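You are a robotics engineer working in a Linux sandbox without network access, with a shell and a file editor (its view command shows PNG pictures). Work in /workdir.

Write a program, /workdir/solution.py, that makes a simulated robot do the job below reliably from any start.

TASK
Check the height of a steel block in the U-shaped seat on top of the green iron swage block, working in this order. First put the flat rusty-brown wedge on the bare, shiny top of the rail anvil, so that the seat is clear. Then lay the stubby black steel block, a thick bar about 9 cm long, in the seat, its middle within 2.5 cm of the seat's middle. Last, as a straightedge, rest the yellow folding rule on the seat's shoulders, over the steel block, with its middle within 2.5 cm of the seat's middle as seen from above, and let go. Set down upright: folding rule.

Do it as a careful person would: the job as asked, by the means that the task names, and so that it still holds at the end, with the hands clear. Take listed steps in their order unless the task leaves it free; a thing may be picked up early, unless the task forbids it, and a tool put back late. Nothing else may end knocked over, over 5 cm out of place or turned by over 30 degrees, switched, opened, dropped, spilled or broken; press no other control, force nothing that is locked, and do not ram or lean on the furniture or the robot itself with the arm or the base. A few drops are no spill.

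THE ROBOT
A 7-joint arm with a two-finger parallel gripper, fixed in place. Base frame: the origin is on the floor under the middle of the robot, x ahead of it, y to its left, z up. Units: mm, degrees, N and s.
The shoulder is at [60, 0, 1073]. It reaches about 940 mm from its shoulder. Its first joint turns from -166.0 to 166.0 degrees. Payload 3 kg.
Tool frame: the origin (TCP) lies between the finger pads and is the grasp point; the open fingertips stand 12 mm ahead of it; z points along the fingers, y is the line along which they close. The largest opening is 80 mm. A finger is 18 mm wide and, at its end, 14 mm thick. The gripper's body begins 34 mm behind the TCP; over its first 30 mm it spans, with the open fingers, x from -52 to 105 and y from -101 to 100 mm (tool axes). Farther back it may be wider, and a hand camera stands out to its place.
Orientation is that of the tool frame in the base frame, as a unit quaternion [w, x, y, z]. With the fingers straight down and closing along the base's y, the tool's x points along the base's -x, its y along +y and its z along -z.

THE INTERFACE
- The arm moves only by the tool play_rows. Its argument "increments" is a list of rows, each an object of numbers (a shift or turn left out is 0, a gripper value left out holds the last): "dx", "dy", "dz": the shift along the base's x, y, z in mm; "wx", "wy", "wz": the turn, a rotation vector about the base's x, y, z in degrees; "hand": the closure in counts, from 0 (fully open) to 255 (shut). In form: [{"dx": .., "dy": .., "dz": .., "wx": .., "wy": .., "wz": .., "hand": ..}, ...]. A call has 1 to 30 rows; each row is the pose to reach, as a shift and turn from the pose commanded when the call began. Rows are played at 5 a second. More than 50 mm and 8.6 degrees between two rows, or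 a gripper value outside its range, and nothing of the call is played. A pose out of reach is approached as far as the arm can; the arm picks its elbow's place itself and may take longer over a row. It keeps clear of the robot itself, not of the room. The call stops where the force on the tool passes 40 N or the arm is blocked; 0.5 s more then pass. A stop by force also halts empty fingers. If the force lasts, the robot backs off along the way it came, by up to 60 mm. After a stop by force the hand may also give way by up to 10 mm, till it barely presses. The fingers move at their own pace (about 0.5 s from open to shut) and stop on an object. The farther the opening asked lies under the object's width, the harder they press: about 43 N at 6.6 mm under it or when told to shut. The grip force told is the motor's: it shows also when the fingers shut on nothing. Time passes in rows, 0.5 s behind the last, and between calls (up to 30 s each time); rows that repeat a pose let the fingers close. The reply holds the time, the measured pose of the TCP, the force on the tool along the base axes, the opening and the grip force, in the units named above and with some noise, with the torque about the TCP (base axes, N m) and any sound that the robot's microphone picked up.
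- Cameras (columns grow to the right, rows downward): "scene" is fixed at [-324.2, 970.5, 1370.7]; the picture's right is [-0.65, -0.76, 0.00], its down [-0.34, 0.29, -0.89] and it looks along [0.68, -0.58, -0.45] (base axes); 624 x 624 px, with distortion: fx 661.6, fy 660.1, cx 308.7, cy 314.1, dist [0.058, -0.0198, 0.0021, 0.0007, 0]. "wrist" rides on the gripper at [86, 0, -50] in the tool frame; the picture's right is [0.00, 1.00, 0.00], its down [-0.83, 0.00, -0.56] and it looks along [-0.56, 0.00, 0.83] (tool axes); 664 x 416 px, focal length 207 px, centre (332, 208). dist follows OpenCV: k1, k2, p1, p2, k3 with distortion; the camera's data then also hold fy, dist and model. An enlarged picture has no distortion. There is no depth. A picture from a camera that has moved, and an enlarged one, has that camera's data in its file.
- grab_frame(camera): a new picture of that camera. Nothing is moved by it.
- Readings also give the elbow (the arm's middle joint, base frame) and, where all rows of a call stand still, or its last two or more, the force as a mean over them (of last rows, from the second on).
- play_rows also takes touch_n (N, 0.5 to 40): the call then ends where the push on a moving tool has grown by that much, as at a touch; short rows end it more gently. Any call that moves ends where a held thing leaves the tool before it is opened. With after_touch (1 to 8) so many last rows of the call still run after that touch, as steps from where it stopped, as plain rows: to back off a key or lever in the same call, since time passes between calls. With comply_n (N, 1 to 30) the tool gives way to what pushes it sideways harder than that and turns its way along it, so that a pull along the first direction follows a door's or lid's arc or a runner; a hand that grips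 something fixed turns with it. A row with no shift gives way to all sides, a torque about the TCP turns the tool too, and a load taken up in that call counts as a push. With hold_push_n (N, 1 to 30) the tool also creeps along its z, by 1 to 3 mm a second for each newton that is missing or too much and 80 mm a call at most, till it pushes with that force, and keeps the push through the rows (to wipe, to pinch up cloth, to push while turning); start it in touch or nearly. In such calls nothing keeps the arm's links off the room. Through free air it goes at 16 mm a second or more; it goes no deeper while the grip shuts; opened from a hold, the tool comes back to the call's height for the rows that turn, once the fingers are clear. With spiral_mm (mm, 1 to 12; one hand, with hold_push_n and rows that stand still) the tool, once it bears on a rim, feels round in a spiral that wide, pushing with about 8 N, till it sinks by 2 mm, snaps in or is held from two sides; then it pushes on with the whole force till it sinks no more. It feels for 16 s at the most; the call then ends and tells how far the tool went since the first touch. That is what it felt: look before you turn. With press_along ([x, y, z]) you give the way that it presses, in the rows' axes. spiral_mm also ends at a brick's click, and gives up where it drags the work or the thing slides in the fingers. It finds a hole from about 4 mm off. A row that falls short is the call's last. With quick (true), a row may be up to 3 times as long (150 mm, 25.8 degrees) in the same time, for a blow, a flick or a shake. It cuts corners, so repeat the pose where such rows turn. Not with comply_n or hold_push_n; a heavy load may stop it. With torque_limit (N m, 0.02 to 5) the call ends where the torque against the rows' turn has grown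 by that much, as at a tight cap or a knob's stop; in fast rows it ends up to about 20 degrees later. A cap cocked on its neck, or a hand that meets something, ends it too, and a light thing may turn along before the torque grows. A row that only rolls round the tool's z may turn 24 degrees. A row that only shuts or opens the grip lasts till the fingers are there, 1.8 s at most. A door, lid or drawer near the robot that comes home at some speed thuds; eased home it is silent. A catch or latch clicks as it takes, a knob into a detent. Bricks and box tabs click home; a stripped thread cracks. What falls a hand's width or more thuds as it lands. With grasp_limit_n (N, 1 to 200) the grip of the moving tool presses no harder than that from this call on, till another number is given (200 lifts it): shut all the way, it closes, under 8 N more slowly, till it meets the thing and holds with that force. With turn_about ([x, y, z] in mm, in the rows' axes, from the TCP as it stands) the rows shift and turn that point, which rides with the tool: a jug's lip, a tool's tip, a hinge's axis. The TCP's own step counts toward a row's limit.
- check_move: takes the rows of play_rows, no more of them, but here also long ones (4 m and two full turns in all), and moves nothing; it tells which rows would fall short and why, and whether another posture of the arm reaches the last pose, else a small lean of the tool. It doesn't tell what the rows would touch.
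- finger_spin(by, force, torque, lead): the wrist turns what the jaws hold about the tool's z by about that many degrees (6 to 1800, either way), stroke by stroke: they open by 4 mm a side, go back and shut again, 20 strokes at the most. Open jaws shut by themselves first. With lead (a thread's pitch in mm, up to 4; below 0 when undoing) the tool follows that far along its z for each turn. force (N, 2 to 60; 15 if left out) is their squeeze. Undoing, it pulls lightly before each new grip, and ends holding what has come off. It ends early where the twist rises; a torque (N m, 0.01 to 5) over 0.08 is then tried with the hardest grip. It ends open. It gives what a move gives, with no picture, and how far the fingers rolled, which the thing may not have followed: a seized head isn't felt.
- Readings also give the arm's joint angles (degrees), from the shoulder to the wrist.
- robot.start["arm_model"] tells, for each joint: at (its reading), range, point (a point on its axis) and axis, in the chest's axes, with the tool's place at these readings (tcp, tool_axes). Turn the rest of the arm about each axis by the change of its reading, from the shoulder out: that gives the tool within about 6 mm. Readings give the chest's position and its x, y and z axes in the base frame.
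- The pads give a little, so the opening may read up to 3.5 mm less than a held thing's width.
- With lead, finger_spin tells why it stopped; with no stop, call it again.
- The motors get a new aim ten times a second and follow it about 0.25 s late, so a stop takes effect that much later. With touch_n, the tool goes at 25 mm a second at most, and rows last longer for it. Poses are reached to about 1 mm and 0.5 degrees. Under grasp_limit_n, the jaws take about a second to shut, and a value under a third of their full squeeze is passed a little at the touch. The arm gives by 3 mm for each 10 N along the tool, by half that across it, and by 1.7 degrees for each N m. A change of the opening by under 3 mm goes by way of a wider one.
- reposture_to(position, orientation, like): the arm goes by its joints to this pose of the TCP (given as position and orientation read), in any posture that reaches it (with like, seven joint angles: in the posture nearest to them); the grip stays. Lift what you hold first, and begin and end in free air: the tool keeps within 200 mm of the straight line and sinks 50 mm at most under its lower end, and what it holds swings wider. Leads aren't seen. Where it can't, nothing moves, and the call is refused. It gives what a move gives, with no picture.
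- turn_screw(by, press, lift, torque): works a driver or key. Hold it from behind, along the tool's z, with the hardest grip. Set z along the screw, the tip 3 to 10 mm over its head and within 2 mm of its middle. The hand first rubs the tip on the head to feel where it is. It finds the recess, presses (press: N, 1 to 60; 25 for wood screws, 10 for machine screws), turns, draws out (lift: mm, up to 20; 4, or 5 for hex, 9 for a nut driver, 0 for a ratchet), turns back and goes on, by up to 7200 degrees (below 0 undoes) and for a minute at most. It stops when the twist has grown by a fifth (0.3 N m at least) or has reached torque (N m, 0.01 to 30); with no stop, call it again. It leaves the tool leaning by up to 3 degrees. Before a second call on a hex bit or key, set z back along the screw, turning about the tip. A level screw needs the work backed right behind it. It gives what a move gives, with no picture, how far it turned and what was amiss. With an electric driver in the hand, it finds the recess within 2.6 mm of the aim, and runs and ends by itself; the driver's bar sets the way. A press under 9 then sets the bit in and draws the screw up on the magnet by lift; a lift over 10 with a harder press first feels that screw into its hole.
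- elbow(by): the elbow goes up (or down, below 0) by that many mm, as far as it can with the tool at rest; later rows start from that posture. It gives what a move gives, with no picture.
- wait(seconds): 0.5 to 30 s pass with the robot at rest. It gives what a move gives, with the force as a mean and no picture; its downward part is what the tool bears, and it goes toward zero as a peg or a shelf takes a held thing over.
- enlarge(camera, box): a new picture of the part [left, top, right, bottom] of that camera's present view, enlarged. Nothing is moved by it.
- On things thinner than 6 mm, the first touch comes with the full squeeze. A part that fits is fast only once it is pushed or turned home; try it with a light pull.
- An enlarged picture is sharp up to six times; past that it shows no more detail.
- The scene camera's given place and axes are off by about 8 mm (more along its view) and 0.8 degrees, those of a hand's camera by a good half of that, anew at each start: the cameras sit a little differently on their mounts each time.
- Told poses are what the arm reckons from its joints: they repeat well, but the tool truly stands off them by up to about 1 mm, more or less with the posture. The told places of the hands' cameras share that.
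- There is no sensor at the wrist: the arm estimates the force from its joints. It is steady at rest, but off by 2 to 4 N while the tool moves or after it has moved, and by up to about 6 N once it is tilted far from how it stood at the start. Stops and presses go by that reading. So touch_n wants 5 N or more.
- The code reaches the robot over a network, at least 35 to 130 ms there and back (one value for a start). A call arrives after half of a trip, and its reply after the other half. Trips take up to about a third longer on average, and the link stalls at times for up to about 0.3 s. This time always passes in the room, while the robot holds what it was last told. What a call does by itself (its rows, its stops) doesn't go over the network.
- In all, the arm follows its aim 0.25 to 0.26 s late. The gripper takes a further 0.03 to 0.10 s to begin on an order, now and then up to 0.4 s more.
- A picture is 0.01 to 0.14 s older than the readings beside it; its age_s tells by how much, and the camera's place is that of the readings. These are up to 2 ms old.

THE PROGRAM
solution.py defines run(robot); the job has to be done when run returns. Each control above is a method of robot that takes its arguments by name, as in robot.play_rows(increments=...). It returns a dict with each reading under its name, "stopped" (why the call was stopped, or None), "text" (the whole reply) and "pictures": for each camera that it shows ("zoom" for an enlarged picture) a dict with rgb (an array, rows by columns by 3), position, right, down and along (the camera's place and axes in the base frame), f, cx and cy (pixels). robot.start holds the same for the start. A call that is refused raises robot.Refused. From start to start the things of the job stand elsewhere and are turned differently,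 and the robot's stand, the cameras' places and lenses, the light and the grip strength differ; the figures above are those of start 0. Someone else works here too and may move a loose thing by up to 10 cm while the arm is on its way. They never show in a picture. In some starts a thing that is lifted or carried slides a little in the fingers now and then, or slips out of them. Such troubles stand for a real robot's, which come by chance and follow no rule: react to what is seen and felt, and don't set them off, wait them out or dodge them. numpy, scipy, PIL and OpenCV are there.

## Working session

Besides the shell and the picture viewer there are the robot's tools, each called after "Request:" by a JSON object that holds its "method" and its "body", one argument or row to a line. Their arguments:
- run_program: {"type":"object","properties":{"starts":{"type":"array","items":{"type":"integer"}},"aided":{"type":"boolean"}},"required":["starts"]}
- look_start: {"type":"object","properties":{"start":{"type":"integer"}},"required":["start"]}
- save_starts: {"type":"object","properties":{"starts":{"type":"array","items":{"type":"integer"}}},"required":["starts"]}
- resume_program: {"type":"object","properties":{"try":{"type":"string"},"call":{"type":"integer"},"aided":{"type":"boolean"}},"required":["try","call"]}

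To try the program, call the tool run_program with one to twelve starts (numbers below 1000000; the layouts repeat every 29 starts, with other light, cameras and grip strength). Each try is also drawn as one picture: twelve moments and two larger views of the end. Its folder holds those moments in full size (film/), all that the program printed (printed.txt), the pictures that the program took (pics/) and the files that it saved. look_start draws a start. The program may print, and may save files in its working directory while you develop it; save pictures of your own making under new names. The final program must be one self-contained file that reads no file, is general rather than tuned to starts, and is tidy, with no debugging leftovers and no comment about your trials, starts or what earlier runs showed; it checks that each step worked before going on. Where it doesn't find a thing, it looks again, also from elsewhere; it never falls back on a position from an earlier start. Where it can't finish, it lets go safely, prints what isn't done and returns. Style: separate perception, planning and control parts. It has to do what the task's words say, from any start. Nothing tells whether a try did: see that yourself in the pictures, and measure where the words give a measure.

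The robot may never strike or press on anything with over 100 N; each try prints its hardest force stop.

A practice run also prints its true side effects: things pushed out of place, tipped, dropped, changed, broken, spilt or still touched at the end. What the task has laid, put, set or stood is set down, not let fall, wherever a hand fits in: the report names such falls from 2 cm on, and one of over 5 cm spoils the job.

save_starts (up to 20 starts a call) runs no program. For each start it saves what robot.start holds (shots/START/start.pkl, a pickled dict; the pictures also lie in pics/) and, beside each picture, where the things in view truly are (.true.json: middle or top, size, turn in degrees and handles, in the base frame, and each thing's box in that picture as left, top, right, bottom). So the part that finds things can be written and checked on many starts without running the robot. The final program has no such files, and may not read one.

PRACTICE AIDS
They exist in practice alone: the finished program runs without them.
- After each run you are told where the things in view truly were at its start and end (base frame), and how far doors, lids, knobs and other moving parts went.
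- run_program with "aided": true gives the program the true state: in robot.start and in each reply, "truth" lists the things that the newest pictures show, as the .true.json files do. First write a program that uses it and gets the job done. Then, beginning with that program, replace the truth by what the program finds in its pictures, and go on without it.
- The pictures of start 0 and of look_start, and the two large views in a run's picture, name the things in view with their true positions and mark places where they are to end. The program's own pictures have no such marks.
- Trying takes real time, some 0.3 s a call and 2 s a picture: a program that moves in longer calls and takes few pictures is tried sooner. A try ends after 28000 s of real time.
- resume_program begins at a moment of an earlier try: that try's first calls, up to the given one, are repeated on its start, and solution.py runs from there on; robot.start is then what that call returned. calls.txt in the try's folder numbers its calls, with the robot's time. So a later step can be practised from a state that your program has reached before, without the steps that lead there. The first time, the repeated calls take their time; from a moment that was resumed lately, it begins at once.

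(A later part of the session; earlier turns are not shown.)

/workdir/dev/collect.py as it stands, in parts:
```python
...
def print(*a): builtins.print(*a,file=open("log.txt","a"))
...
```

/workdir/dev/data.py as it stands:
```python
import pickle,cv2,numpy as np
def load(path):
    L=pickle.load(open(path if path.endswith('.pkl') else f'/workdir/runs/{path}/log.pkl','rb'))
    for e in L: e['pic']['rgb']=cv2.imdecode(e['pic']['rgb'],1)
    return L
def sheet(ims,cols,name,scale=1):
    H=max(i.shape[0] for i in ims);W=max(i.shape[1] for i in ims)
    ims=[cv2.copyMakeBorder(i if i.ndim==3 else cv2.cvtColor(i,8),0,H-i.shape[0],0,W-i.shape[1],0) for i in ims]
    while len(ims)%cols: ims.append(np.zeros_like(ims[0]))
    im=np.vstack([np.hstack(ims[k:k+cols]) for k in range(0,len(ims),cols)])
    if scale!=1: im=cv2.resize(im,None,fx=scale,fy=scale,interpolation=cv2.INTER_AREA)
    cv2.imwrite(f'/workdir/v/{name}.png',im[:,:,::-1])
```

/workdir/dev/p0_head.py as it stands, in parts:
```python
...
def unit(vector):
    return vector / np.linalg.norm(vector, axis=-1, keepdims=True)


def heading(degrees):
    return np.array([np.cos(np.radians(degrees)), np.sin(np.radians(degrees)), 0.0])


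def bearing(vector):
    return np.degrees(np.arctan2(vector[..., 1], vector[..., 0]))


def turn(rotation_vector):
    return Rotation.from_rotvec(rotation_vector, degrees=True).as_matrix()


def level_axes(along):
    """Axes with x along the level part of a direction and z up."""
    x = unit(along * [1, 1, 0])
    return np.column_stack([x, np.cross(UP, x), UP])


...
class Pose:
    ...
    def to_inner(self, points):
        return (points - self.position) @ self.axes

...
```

View /workdir/v/a.png

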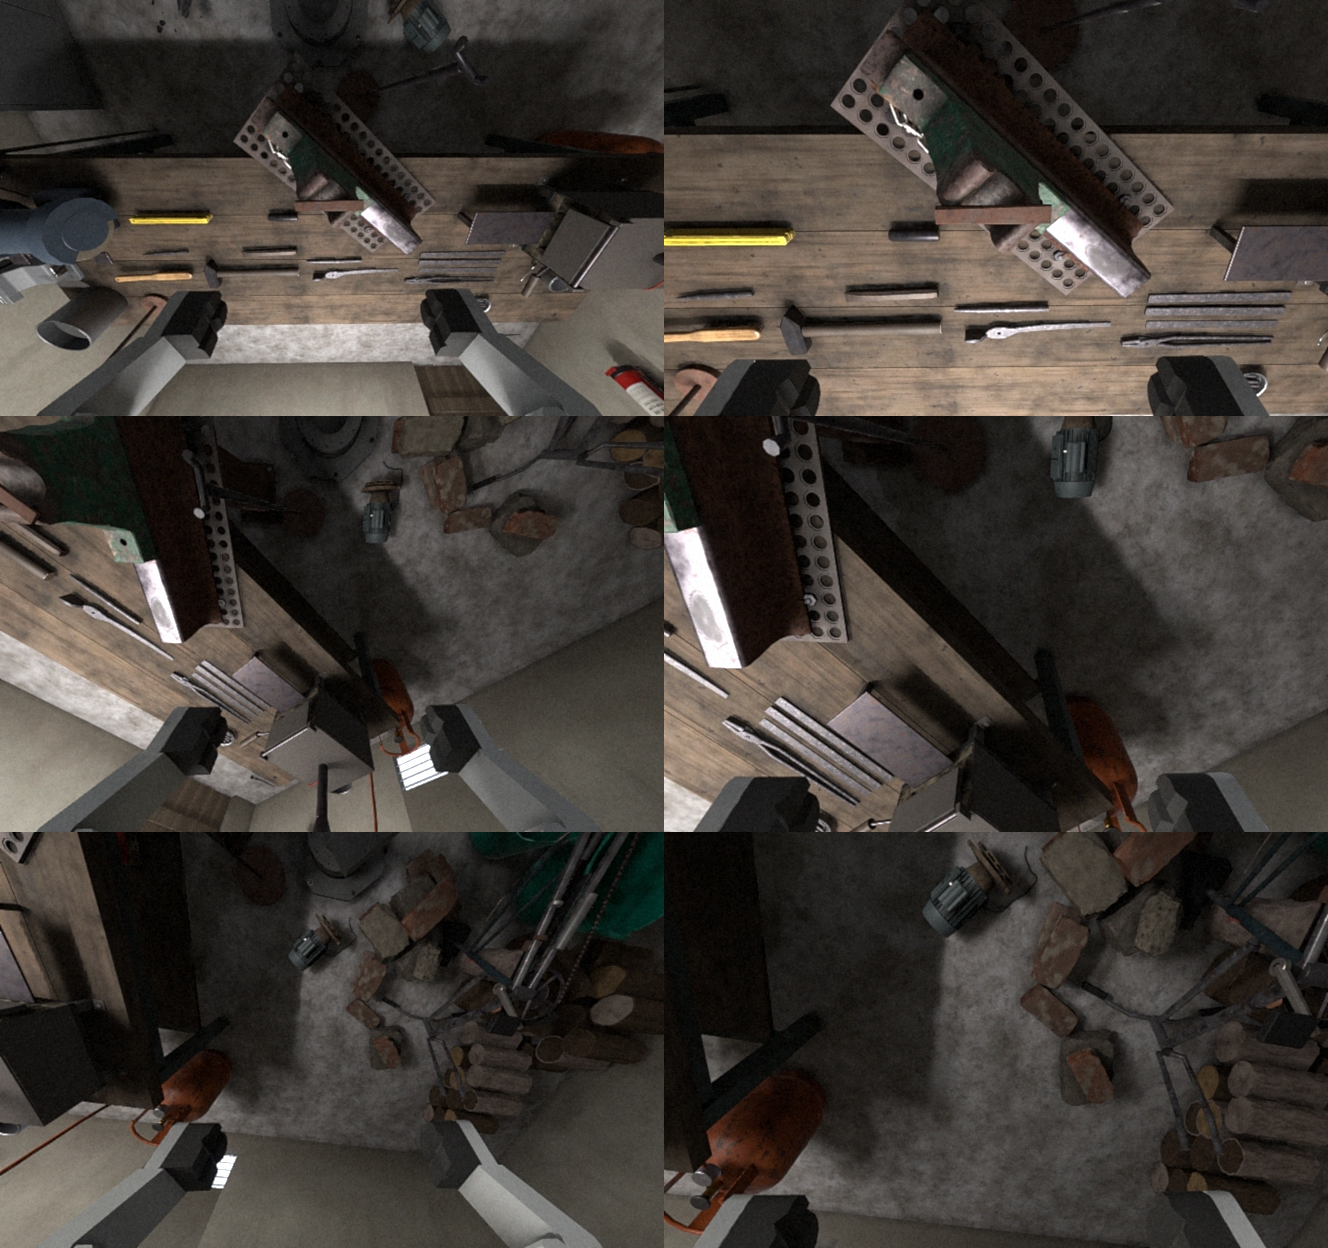

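View /workdir/v/b.png

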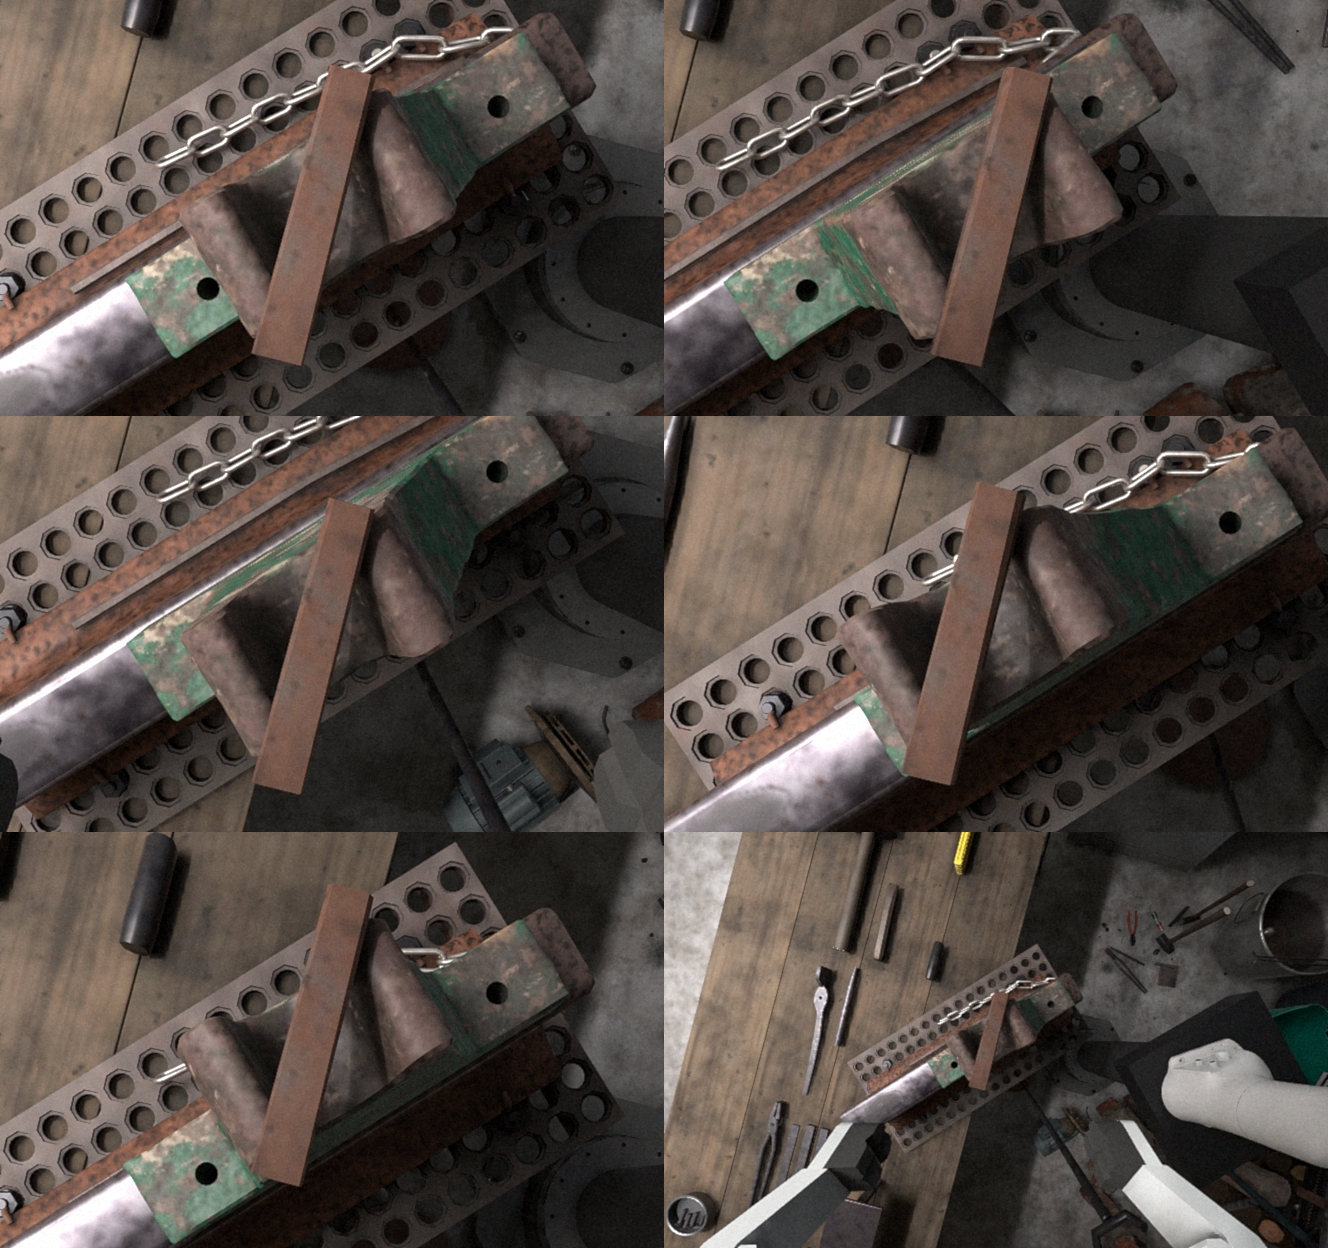

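```bash
cd /workdir && cat > dev/p1a_view.py <<'E'
# ------------------------------------------------------------------------------------------
# Perception
# ------------------------------------------------------------------------------------------

@dataclass
class View:
    """A picture without distortion; the eye's axes are its right, its down and its depth."""
    image: np.ndarray
    eye: Pose
    focal: float
    centre: np.ndarray

    @classmethod
    def of(cls, picture):
        axes = np.column_stack([picture["right"], picture["down"], picture["along"]])
        eye = Pose(np.array(picture["position"], float), Rotation.from_matrix(axes).as_matrix())
        return cls(picture["rgb"].astype(np.float32), eye, picture["f"],
                   np.array([picture["cx"], picture["cy"]]) - 0.5)

    def corrected(self, mount_error):
        return View(self.image, self.eye @ mount_error, self.focal, self.centre)

    def project(self, points):
        local = self.eye.to_inner(points)
        return self.centre + self.focal * local[..., :2] / np.maximum(local[..., 2:], 1e-3)

    def sample(self, pixels, image=None):
        """The image at rows and columns of pixels, NaN outside."""
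        image = self.image if image is None else image
        return cv2.remap(image, np.clip(pixels, -9, 9999).astype(np.float32), None,
                         cv2.INTER_LINEAR, borderValue=(np.nan,) * 3)

    def top_view(self, grid, height, image=None):
        """The image as it lies on a level plane, over the cells of a grid."""
        lens = np.array([[self.focal, 0, self.centre[0]], [0, self.focal, self.centre[1]],
                         [0, 0, 1]])
        corner = grid.points(0, 0, height) - self.eye.position
        plane = np.column_stack([grid.cell * grid.pose.axes[:, :2], corner])
        return cv2.warpPerspective(
            self.image if image is None else image, lens @ self.eye.axes.T @ plane,
            grid.counts, flags=cv2.INTER_LINEAR | cv2.WARP_INVERSE_MAP,
            borderValue=(np.nan,) * 3)

    def softened(self, point, cell):
        """The image without the detail that is finer than a cell at that point."""
        pixels = cell * self.focal / self.eye.to_inner(point)[2]
        return cv2.GaussianBlur(self.image, (0, 0), max(0.5, 0.45 * pixels))


class Grid:
    """Square cells on a level rectangle round a pose."""

    def __init__(self, pose, size, cell):
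        self.pose, self.cell = pose, cell
        self.counts = tuple(int(side / cell) | 1 for side in size)

    def points(self, columns, rows, heights):
        columns, rows, heights = np.broadcast_arrays(columns, rows, heights)
        offsets = (np.stack([columns, rows], -1) - np.array(self.counts) // 2) * self.cell
        level = self.pose.position[:2] + offsets @ self.pose.axes[:2, :2].T
        return np.concatenate([level, heights[..., None]], -1)


def mount_error(views, target):
    """How the hand camera truly stands to its told place: its rays to a feature must meet."""
    grid = Grid(Pose(target, np.eye(3)), (360, 360), 0.4)
    detector = cv2.SIFT_create(1500, contrastThreshold=0.015)
    features = []
    for view in views:
        plan = view.top_view(grid, target[2], np.sqrt(255 * view.image.mean(2)))
        inside = cv2.erode(np.isfinite(plan).astype(np.uint8), np.ones((15, 15)))
        spots, codes = detector.detectAndCompute(np.nan_to_num(plan).astype(np.uint8), inside)
        if len(spots) > 1:
            points = grid.points(*np.array([spot.pt for spot in spots]).T, target[2])
            features.append((view.eye, unit(view.eye.to_inner(points)), codes))
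    pairs = []
    for (eye, rays, codes), (other_eye, other_rays, other_codes) in combinations(features, 2):
        matches = [(best.queryIdx, best.trainIdx)
                   for best, second in cv2.BFMatcher().knnMatch(codes, other_codes, k=2)
                   if best.distance < 0.7 * second.distance]
        if matches:
            first, second = np.array(matches).T
            pairs.append((eye, rays[first], other_eye, other_rays[second]))

    def misses(step):
        error = Pose(step[:3], turn(step[3:]))
        gaps = [step / [15, 15, 15, 1.5, 1.5, 1.5]]
        for eye, rays, other_eye, other_rays in pairs:
            eye, other_eye = eye @ error, other_eye @ error
            normals = unit(np.cross(rays @ eye.axes.T, other_rays @ other_eye.axes.T))
            gaps.append(normals @ (eye.position - other_eye.position))
        return np.concatenate(gaps)

    step = np.zeros(6)
    for tolerance in (5, 1.5, 0.5):
        step = least_squares(misses, step, loss="cauchy", f_scale=tolerance).x
    if np.sum(np.abs(misses(step)) < 1) < 100:
        return None
    return Pose(step[:3], turn(step[3:]))


E
cat > dev/lib.py <<'E'
import sys,glob,time,pickle,os
sys.path.insert(0,'/workdir/dev')
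from data import *
exec(''.join(open(f).read() for f in sorted(glob.glob('/workdir/dev/p[012]*.py'))))
np.set_printoptions(suppress=True,precision=1,linewidth=170)
RUNS=['005_start4','005_start14']+['008_start%d'%s for s in (31,32,35,38,40,41,44,46,47,48)]
def seat_truth(L):
    T=L[-1]['truth']; return Pose(np.array(T['swage groove']['top']),level_axes(heading(T['swage groove']['yaw'])))
def views(L,tag,err=None):
    V=[View.of(e['pic']) for e in L if e['tag']==tag]
    return [v.corrected(err) for v in V] if err is not None else V
def truth(L,tag): return [e for e in L if e['tag']==tag][-1]['truth']
E
cat > /tmp/a.py <<'E'
exec(open('/workdir/dev/lib.py').read())
M={}
for r in RUNS:
    L=load(r); S=seat_truth(L)
    V=sum([views(L,t+':zoom')[k:k+2] for t,k in(('block',0),('seat',2),('wedge_done',1),('bar',1),('rule_done',1))],[])
    t=time.time(); e=mount_error(V,S.position-UP*100)
    print(r,len(V),e.position,Rotation.from_matrix(e.axes).as_rotvec(degrees=True).round(2).tolist(),round(time.time()-t,1), [int(bearing(v.eye.axes[:,0])) for v in V[::2]],[int(np.degrees(np.arccos(-v.eye.axes[2,2]))) for v in V[::2]], [k for k in L[1]['pic'] if k not in('rgb','position','right','down','along')], L[1]['pic']['f'],L[1]['pic']['cx'])
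    M[r]=(e.position,e.axes)
pickle.dump(M,open('/workdir/dev/mounts.pkl','wb'))
E
python3 /tmp/a.py
```

```text
005_start4 10 [-4.2 -1.2 10.5] [-0.54, 1.37, -0.25] 1.9 [49, -50, -30, -50, -129] [0, 0, 0, 0, 0] ['f', 'cx', 'cy', 'age_s'] 207.3 332.0
005_start14 10 [ 0.1  1.7 34.1] [-0.33, 0.04, 0.08] 1.9 [149, -89, -69, -89, -170] [0, 0, 0, 0, 0] ['f', 'cx', 'cy', 'age_s'] 207.3 332.0
008_start31 10 [-1.5  0.7 -6.9] [-0.21, 0.04, 0.06] 2.0 [49, 69, 49, 30, -149] [0, 0, 0, 0, 0] ['f', 'cx', 'cy', 'age_s'] 207.3 332.0
008_start32 10 [ 1.8 -0.2 45. ] [-0.2, 0.67, 0.21] 1.9 [150, -149, -129, -149, 130] [0, 0, 0, 0, 0] ['f', 'cx', 'cy', 'age_s'] 207.3 332.0
008_start35 10 [  0.6   2.1 -13.8] [0.63, 0.3, 0.04] 2.1 [70, -30, -9, -50, -130] [0, 0, 0, 0, 0] ['f', 'cx', 'cy', 'age_s'] 207.3 332.0
008_start38 10 [ 3.3  1.4 66.1] [-0.27, 0.24, -0.13] 2.0 [150, -129, -109, -129, 130] [0, 0, 0, 0, 0] ['f', 'cx', 'cy', 'age_s'] 207.3 332.0
008_start40 10 [-2.7 -0.9 -1.7] [0.39, -0.19, 0.19] 2.0 [130, -89, -69, -90, -169] [0, 0, 0, 0, 0] ['f', 'cx', 'cy', 'age_s'] 207.3 332.0
008_start41 10 [ 4.  -1.1 31.7] [-0.42, -0.16, 0.63] 2.2 [49, -90, -69, -110, 169] [0, 0, 0, 0, 0] ['f', 'cx', 'cy', 'age_s'] 207.3 332.0
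008_start44 10 [-1.4 -2.6 29.8] [-0.34, 0.04, -0.01] 1.9 [49, -49, -30, -50, 50] [0, 0, 0, 0, 0] ['f', 'cx', 'cy', 'age_s'] 207.3 332.0
008_start46 10 [ -4.   -0.3 -24.9] [0.01, -0.15, -0.03] 1.8 [49, 69, 49, 49, 70] [0, 0, 0, 0, 0] ['f', 'cx', 'cy', 'age_s'] 207.3 332.0
008_start47 10 [0.9 1.  4. ] [-0.45, -0.16, 0.1] 1.8 [50, -49, -29, -49, -129] [0, 0, 0, 0, 0] ['f', 'cx', 'cy', 'age_s'] 207.3 332.0
008_start48 10 [4.7 1.1 6.5] [0.12, -0.41, -0.2] 1.8 [49, -49, -30, -50, -130] [0, 0, 0, 0, 0] ['f', 'cx', 'cy', 'age_s'] 207.3 332.0
```

```bash
cd /workdir && cat > /tmp/a.py <<'E'
exec(open('/workdir/dev/lib.py').read())
ims=[];ims2=[]
for r in RUNS:
    L=load(r)
    for tag,name,size,out in (('bar:zoom','stubby steel bar',(150,90),ims),('rule:zoom','folding rule',(290,90),ims2)):
        T=truth(L,tag)[name]; V=views(L,tag)
        g=Grid(Pose(np.array(T['centre']),level_axes(heading(T['yaw']))),size,0.66)
        out+= [np.nan_to_num(v.top_view(g,T['centre'][2]))[::-1].astype(np.uint8) for v in V]
sheet(ims,6,'a'); sheet(ims2,3,'b')
E
python3 /tmp/a.py
```

```text
(no output)
```

View /workdir/v/a.png

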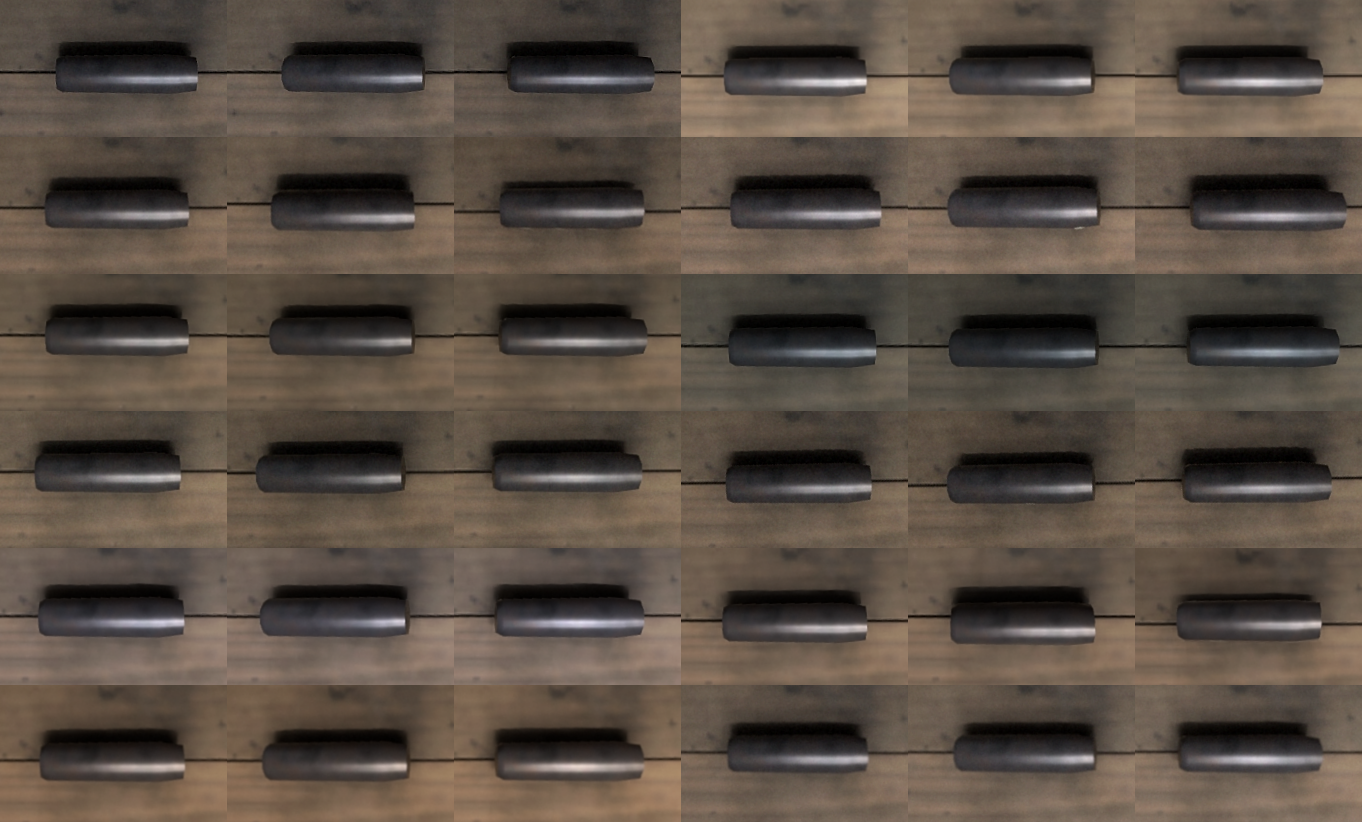

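View /workdir/v/b.png

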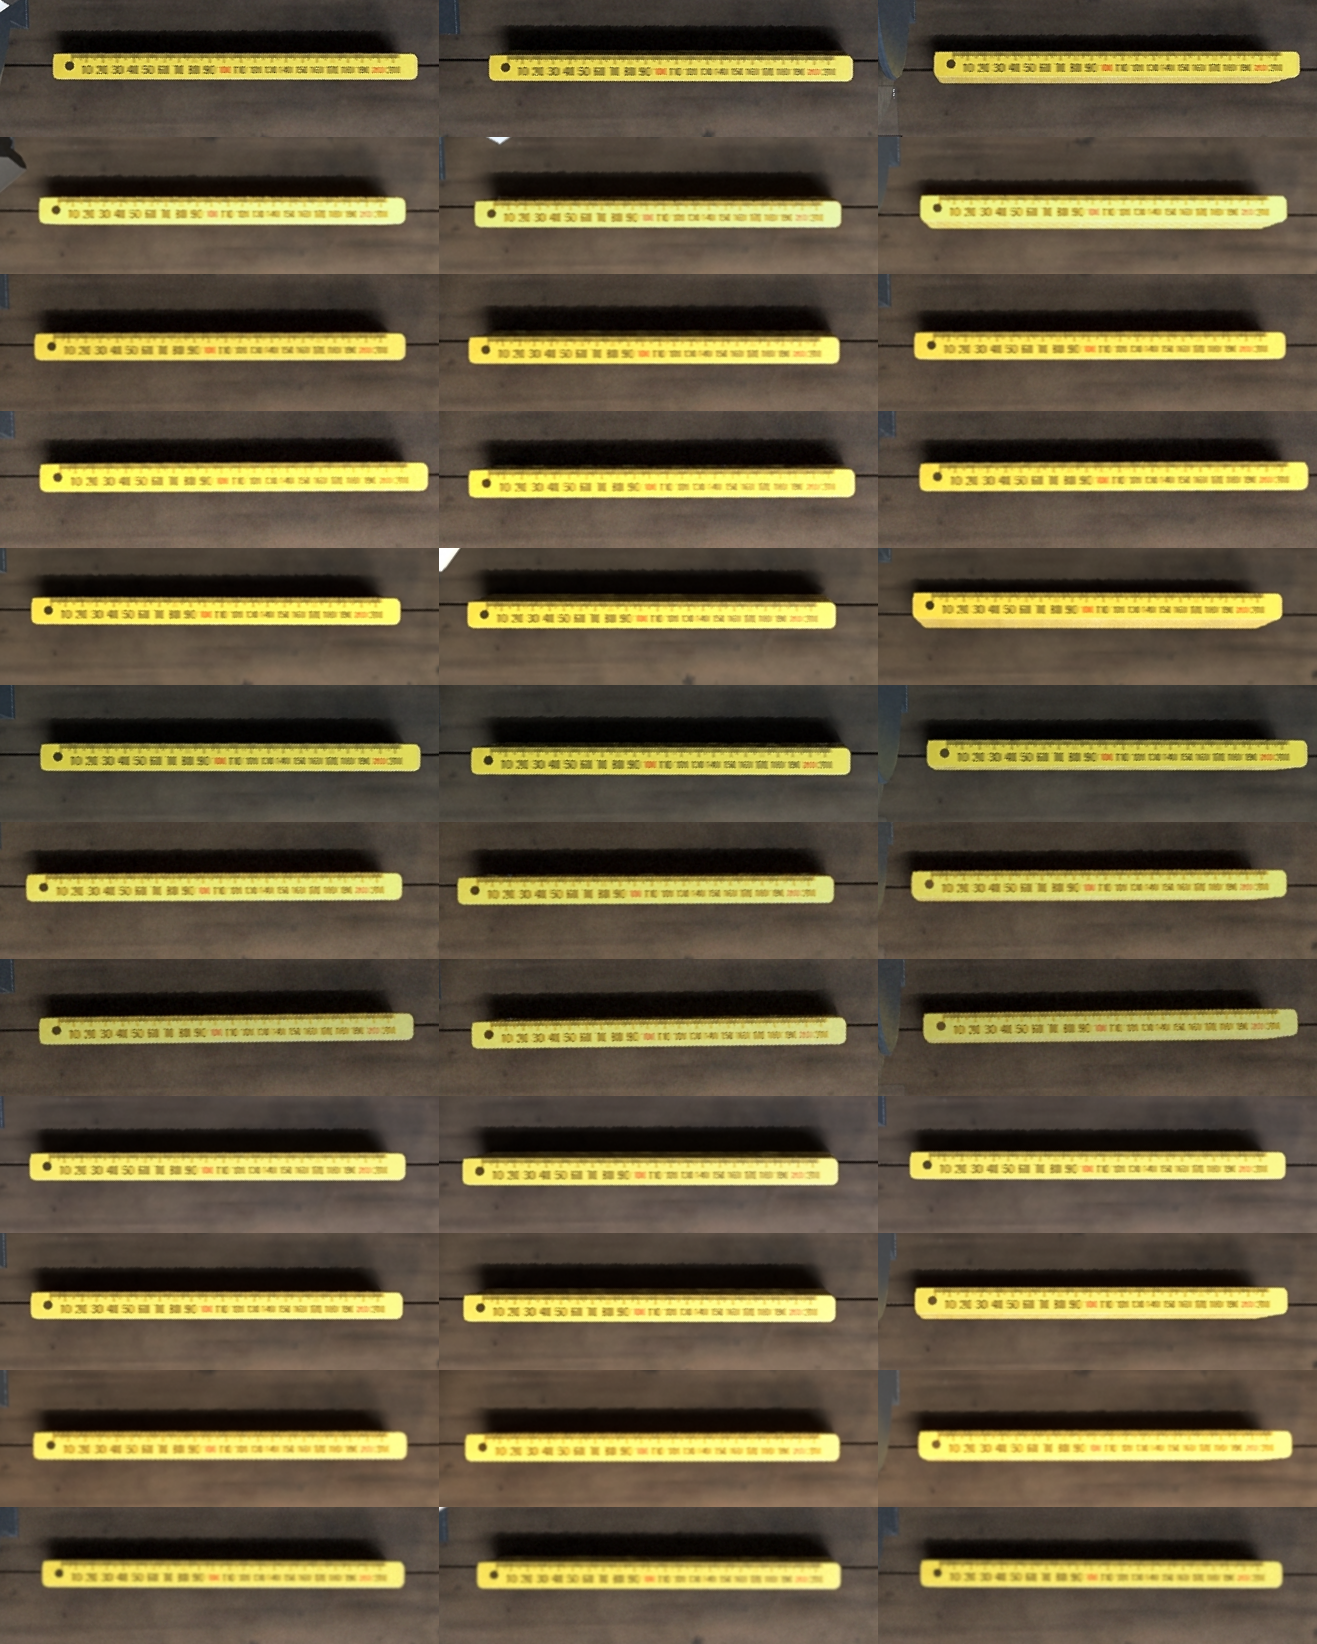

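```bash
cd /workdir && cat > /tmp/a.py <<'E'
exec(open('/workdir/dev/lib.py').read())
L=load('008_start46')
ims=[e['pic']['rgb'] for e in L if e['tag']=='folding rule:slipped:zoom'][1:5]
print(truth(L,'folding rule:slipped:zoom')['folding rule'])
L=load('008_start31')
ims+=[e['pic']['rgb'] for e in L if e['tag']=='rusty wedge:slipped:zoom'][:2]
print(truth(L,'rusty wedge:slipped:zoom')['rusty wedge'])
sheet(ims,2,'a')
L=load('008_start32')
ims=[e['pic']['rgb'] for n in ('rusty wedge','stubby steel bar','folding rule') for t in ('hover','pre','touch') for e in [e for e in L if e['tag']==f'{n}:{t}:raw'][-1:]]
sheet(ims,3,'b',0.8)
E
python3 /tmp/a.py
```

```text
{'name': 'folding rule', 'centre': [802.0, 240.0, 713.0], 'size': [235.0, 17.0, 34.0], 'yaw': 127.0, 'tilt': 90, 'foot_top_z': [705.0, 722.0]}
{'name': 'rusty wedge', 'centre': [379.0, 375.0, 988.0], 'size': [101.0, 18.0, 8.0], 'yaw': -179.0, 'tilt': 169, 'foot_top_z': [981.0, 995.0]}
```

View /workdir/v/a.png

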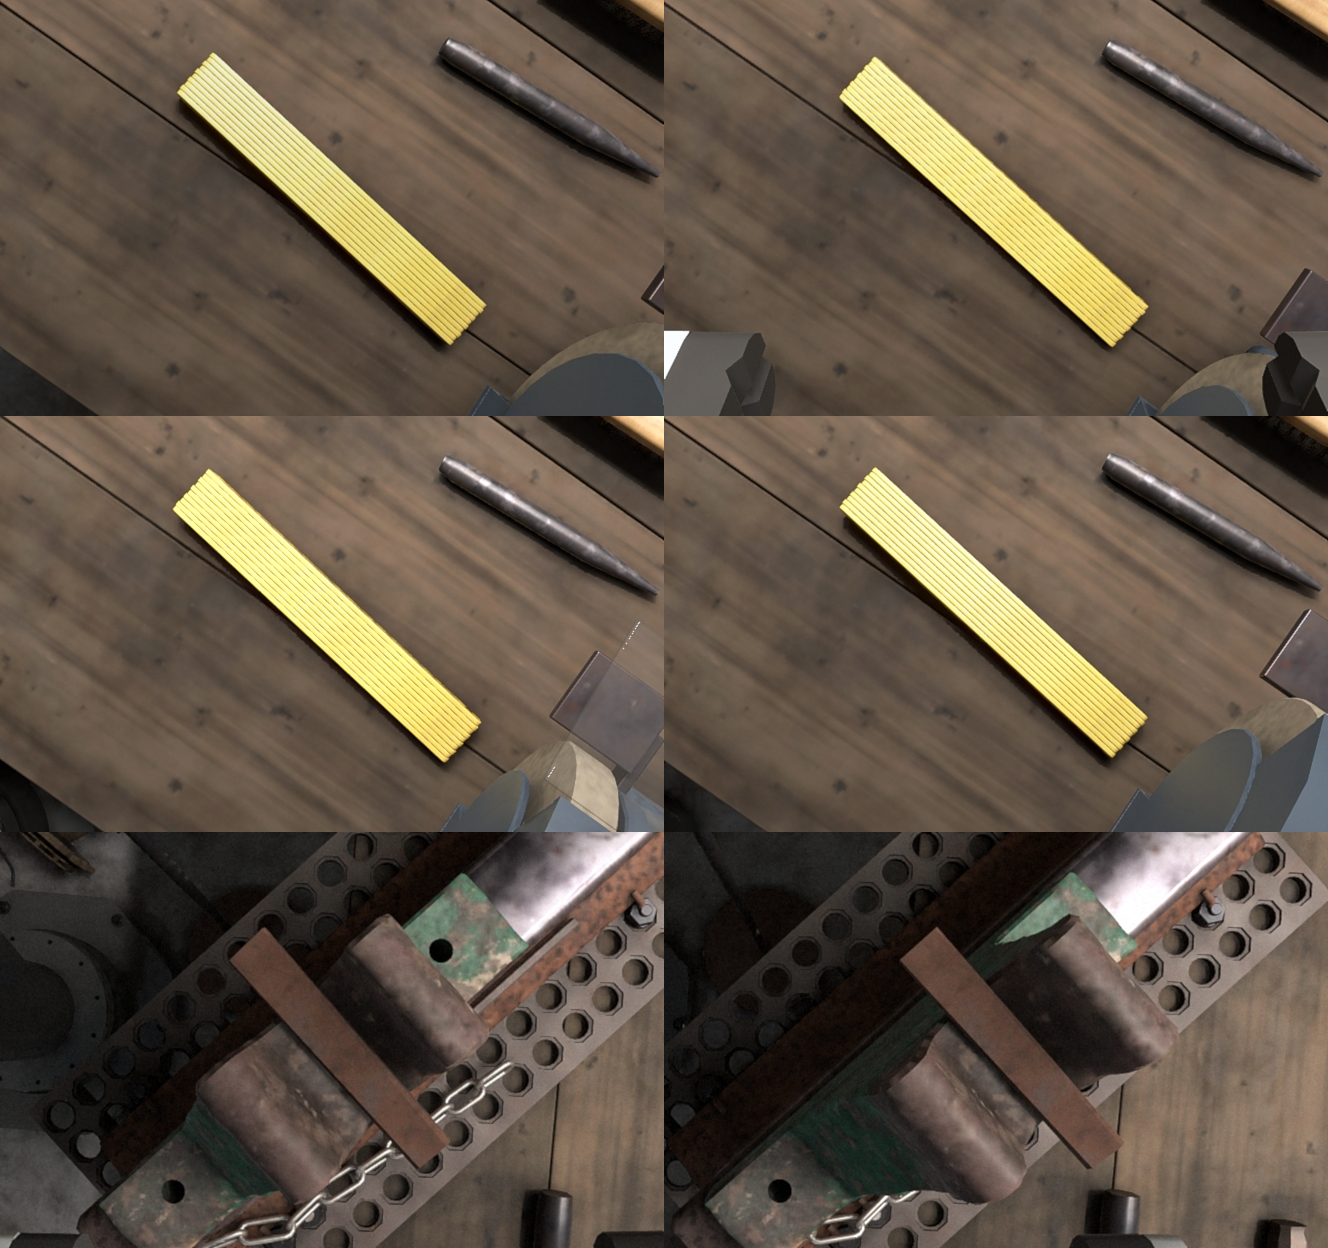

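View /workdir/v/b.png

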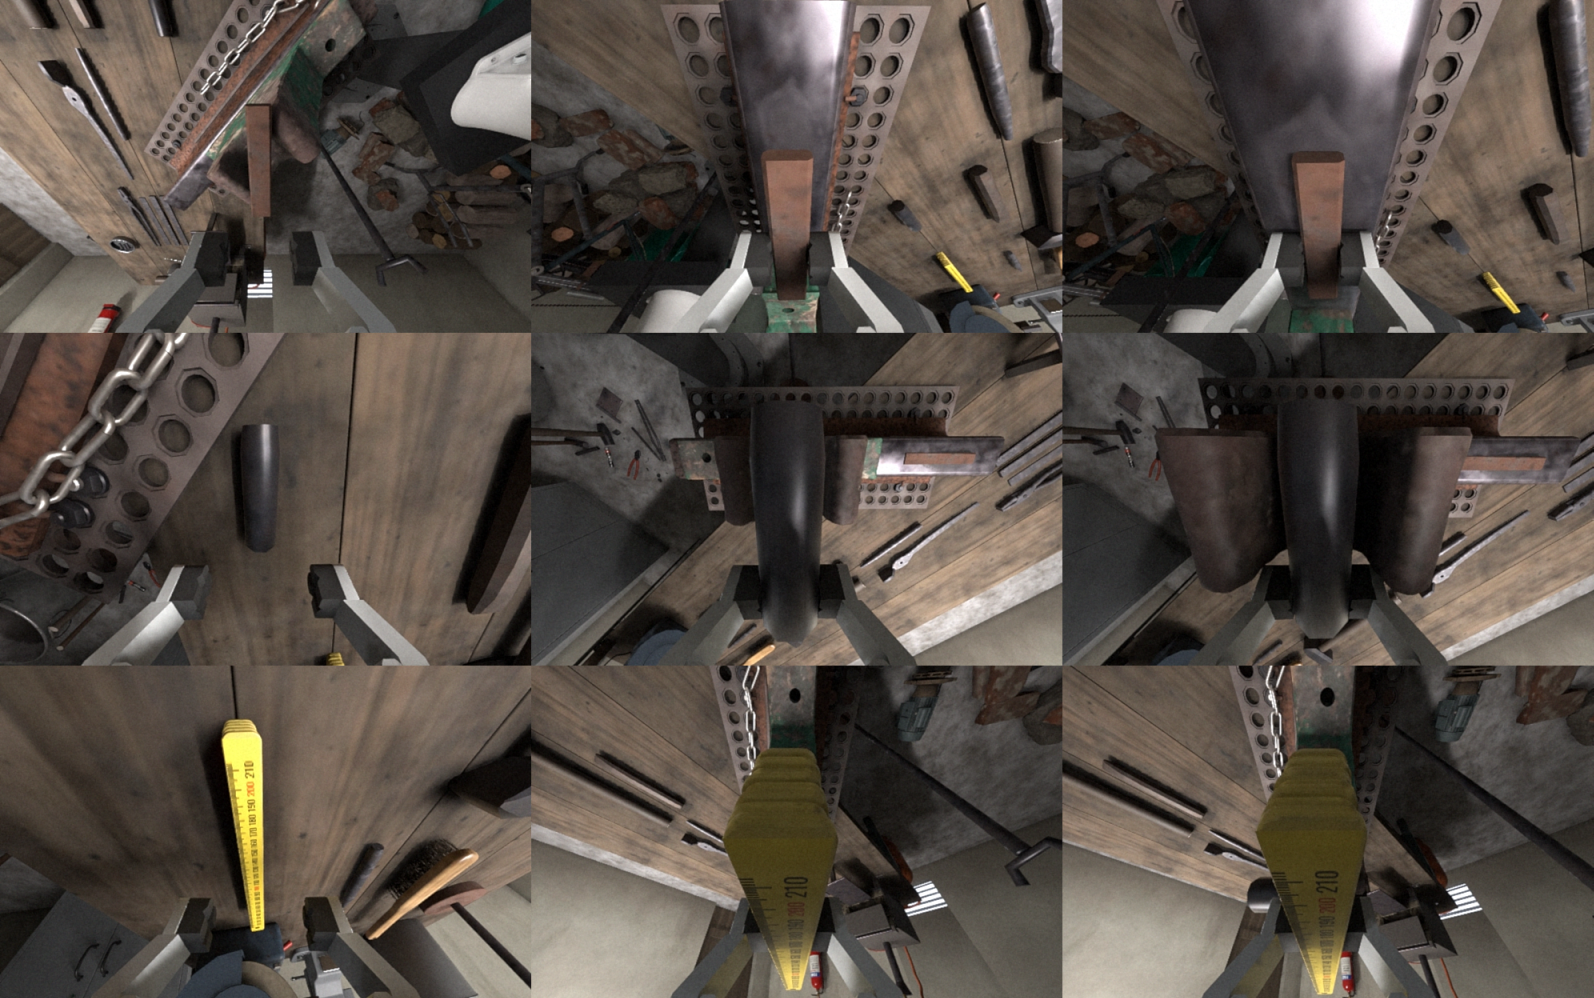

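```bash
cd /workdir && cat > dev/p1b_relief.py <<'E'
def surface_points(views, target, size, cell, heights):
    """Points of the upward surfaces round a target: at their height the views look alike."""
    grid = Grid(Pose(target, np.eye(3)), (size, size), cell)
    patterns = []
    for view in views:
        grey = np.sqrt(view.softened(target, cell).mean(2))
        reach = 2.5 * cell * view.focal / view.eye.to_inner(target)[2]
        detail = grey - cv2.GaussianBlur(grey, (0, 0), reach)
        patterns.append(detail / np.sqrt(cv2.GaussianBlur(detail ** 2, (0, 0), reach) + 0.002))
    likeness = np.empty((len(heights), *grid.counts), np.float32)
    for layer, height in zip(likeness, heights):
        plans = np.array([view.top_view(grid, height, pattern)
                          for view, pattern in zip(views, patterns)])
        seen = np.isfinite(plans).sum(0)
        plans = np.nan_to_num(plans)
        energy = (plans ** 2).sum(0)
        shared = (plans.sum(0) ** 2 - energy) * (seen > 2) / np.float32(len(views) - 1)
        layer[:] = (cv2.GaussianBlur(shared, (0, 0), 2.5)
                    / (cv2.GaussianBlur(energy, (0, 0), 2.5) + 0.1))
    best = likeness.argmax(0)
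    level = ndimage.median_filter(best, 7)
    steady = ndimage.uniform_filter((np.abs(best - level) <= 2).astype(float), 7) > 0.75
    rows, columns = np.nonzero((likeness.max(0) > 0.5) & steady & (np.abs(best - level) <= 1))
    return grid.points(columns, rows, heights[best[rows, columns]])


E
cat >> dev/lib.py <<'E'
def mount(r):
    p,a=pickle.load(open('/workdir/dev/mounts.pkl','rb'))[r]; return Pose(p*[1,1,0],a)
def draw_points(P,S,size,cell,lo,hi):
    q=S.to_inner(P); n=int(size/cell); im=np.zeros((n,n,3),np.uint8)
    c=cv2.applyColorMap(np.clip((P[:,2]-lo)/(hi-lo)*255,0,255).astype(np.uint8)[:,None],cv2.COLORMAP_TURBO)[:,0,::-1]
    u=(q[:,0]/cell+n/2).astype(int); v=(-q[:,1]/cell+n/2).astype(int); ok=(u>=0)&(u<n-1)&(v>=0)&(v<n-1)
    for a in (0,1):
        for b in (0,1): im[v[ok]+a,u[ok]+b]=c[ok]
    return im
E
cat > /tmp/a.py <<'E'
exec(open('/workdir/dev/lib.py').read())
ims=[];PP=[]
for r in RUNS:
    L=load(r); S=seat_truth(L); e=mount(r)
    for tag in ('block','seat'):
        t=time.time(); P=surface_points(views(L,tag+':zoom',e),S.position,420,1.5,np.arange(690,1080,1.5))
        ims.append(draw_points(P,S,440,1.5,690,1050)[50:-50])
        if tag=='seat': PP.append(S.to_inner(P))
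    print(r,len(P),time.time()-t)
sheet(ims,4,'a'); pickle.dump(PP,open('/tmp/pp.pkl','wb'))
E
python3 /tmp/a.py
```

```text
005_start4 28779 1.7300243377685547
005_start14 26294 1.411607027053833
008_start31 26654 1.7231390476226807
008_start32 25503 1.824786901473999
008_start35 28405 1.742870569229126
008_start38 27919 1.6332690715789795
008_start40 22521 1.3342223167419434
008_start41 22342 1.342116117477417
008_start44 27985 1.6170835494995117
008_start46 30641 1.5978724956512451
008_start47 26272 1.6707432270050049
008_start48 30745 1.641160011291504
```

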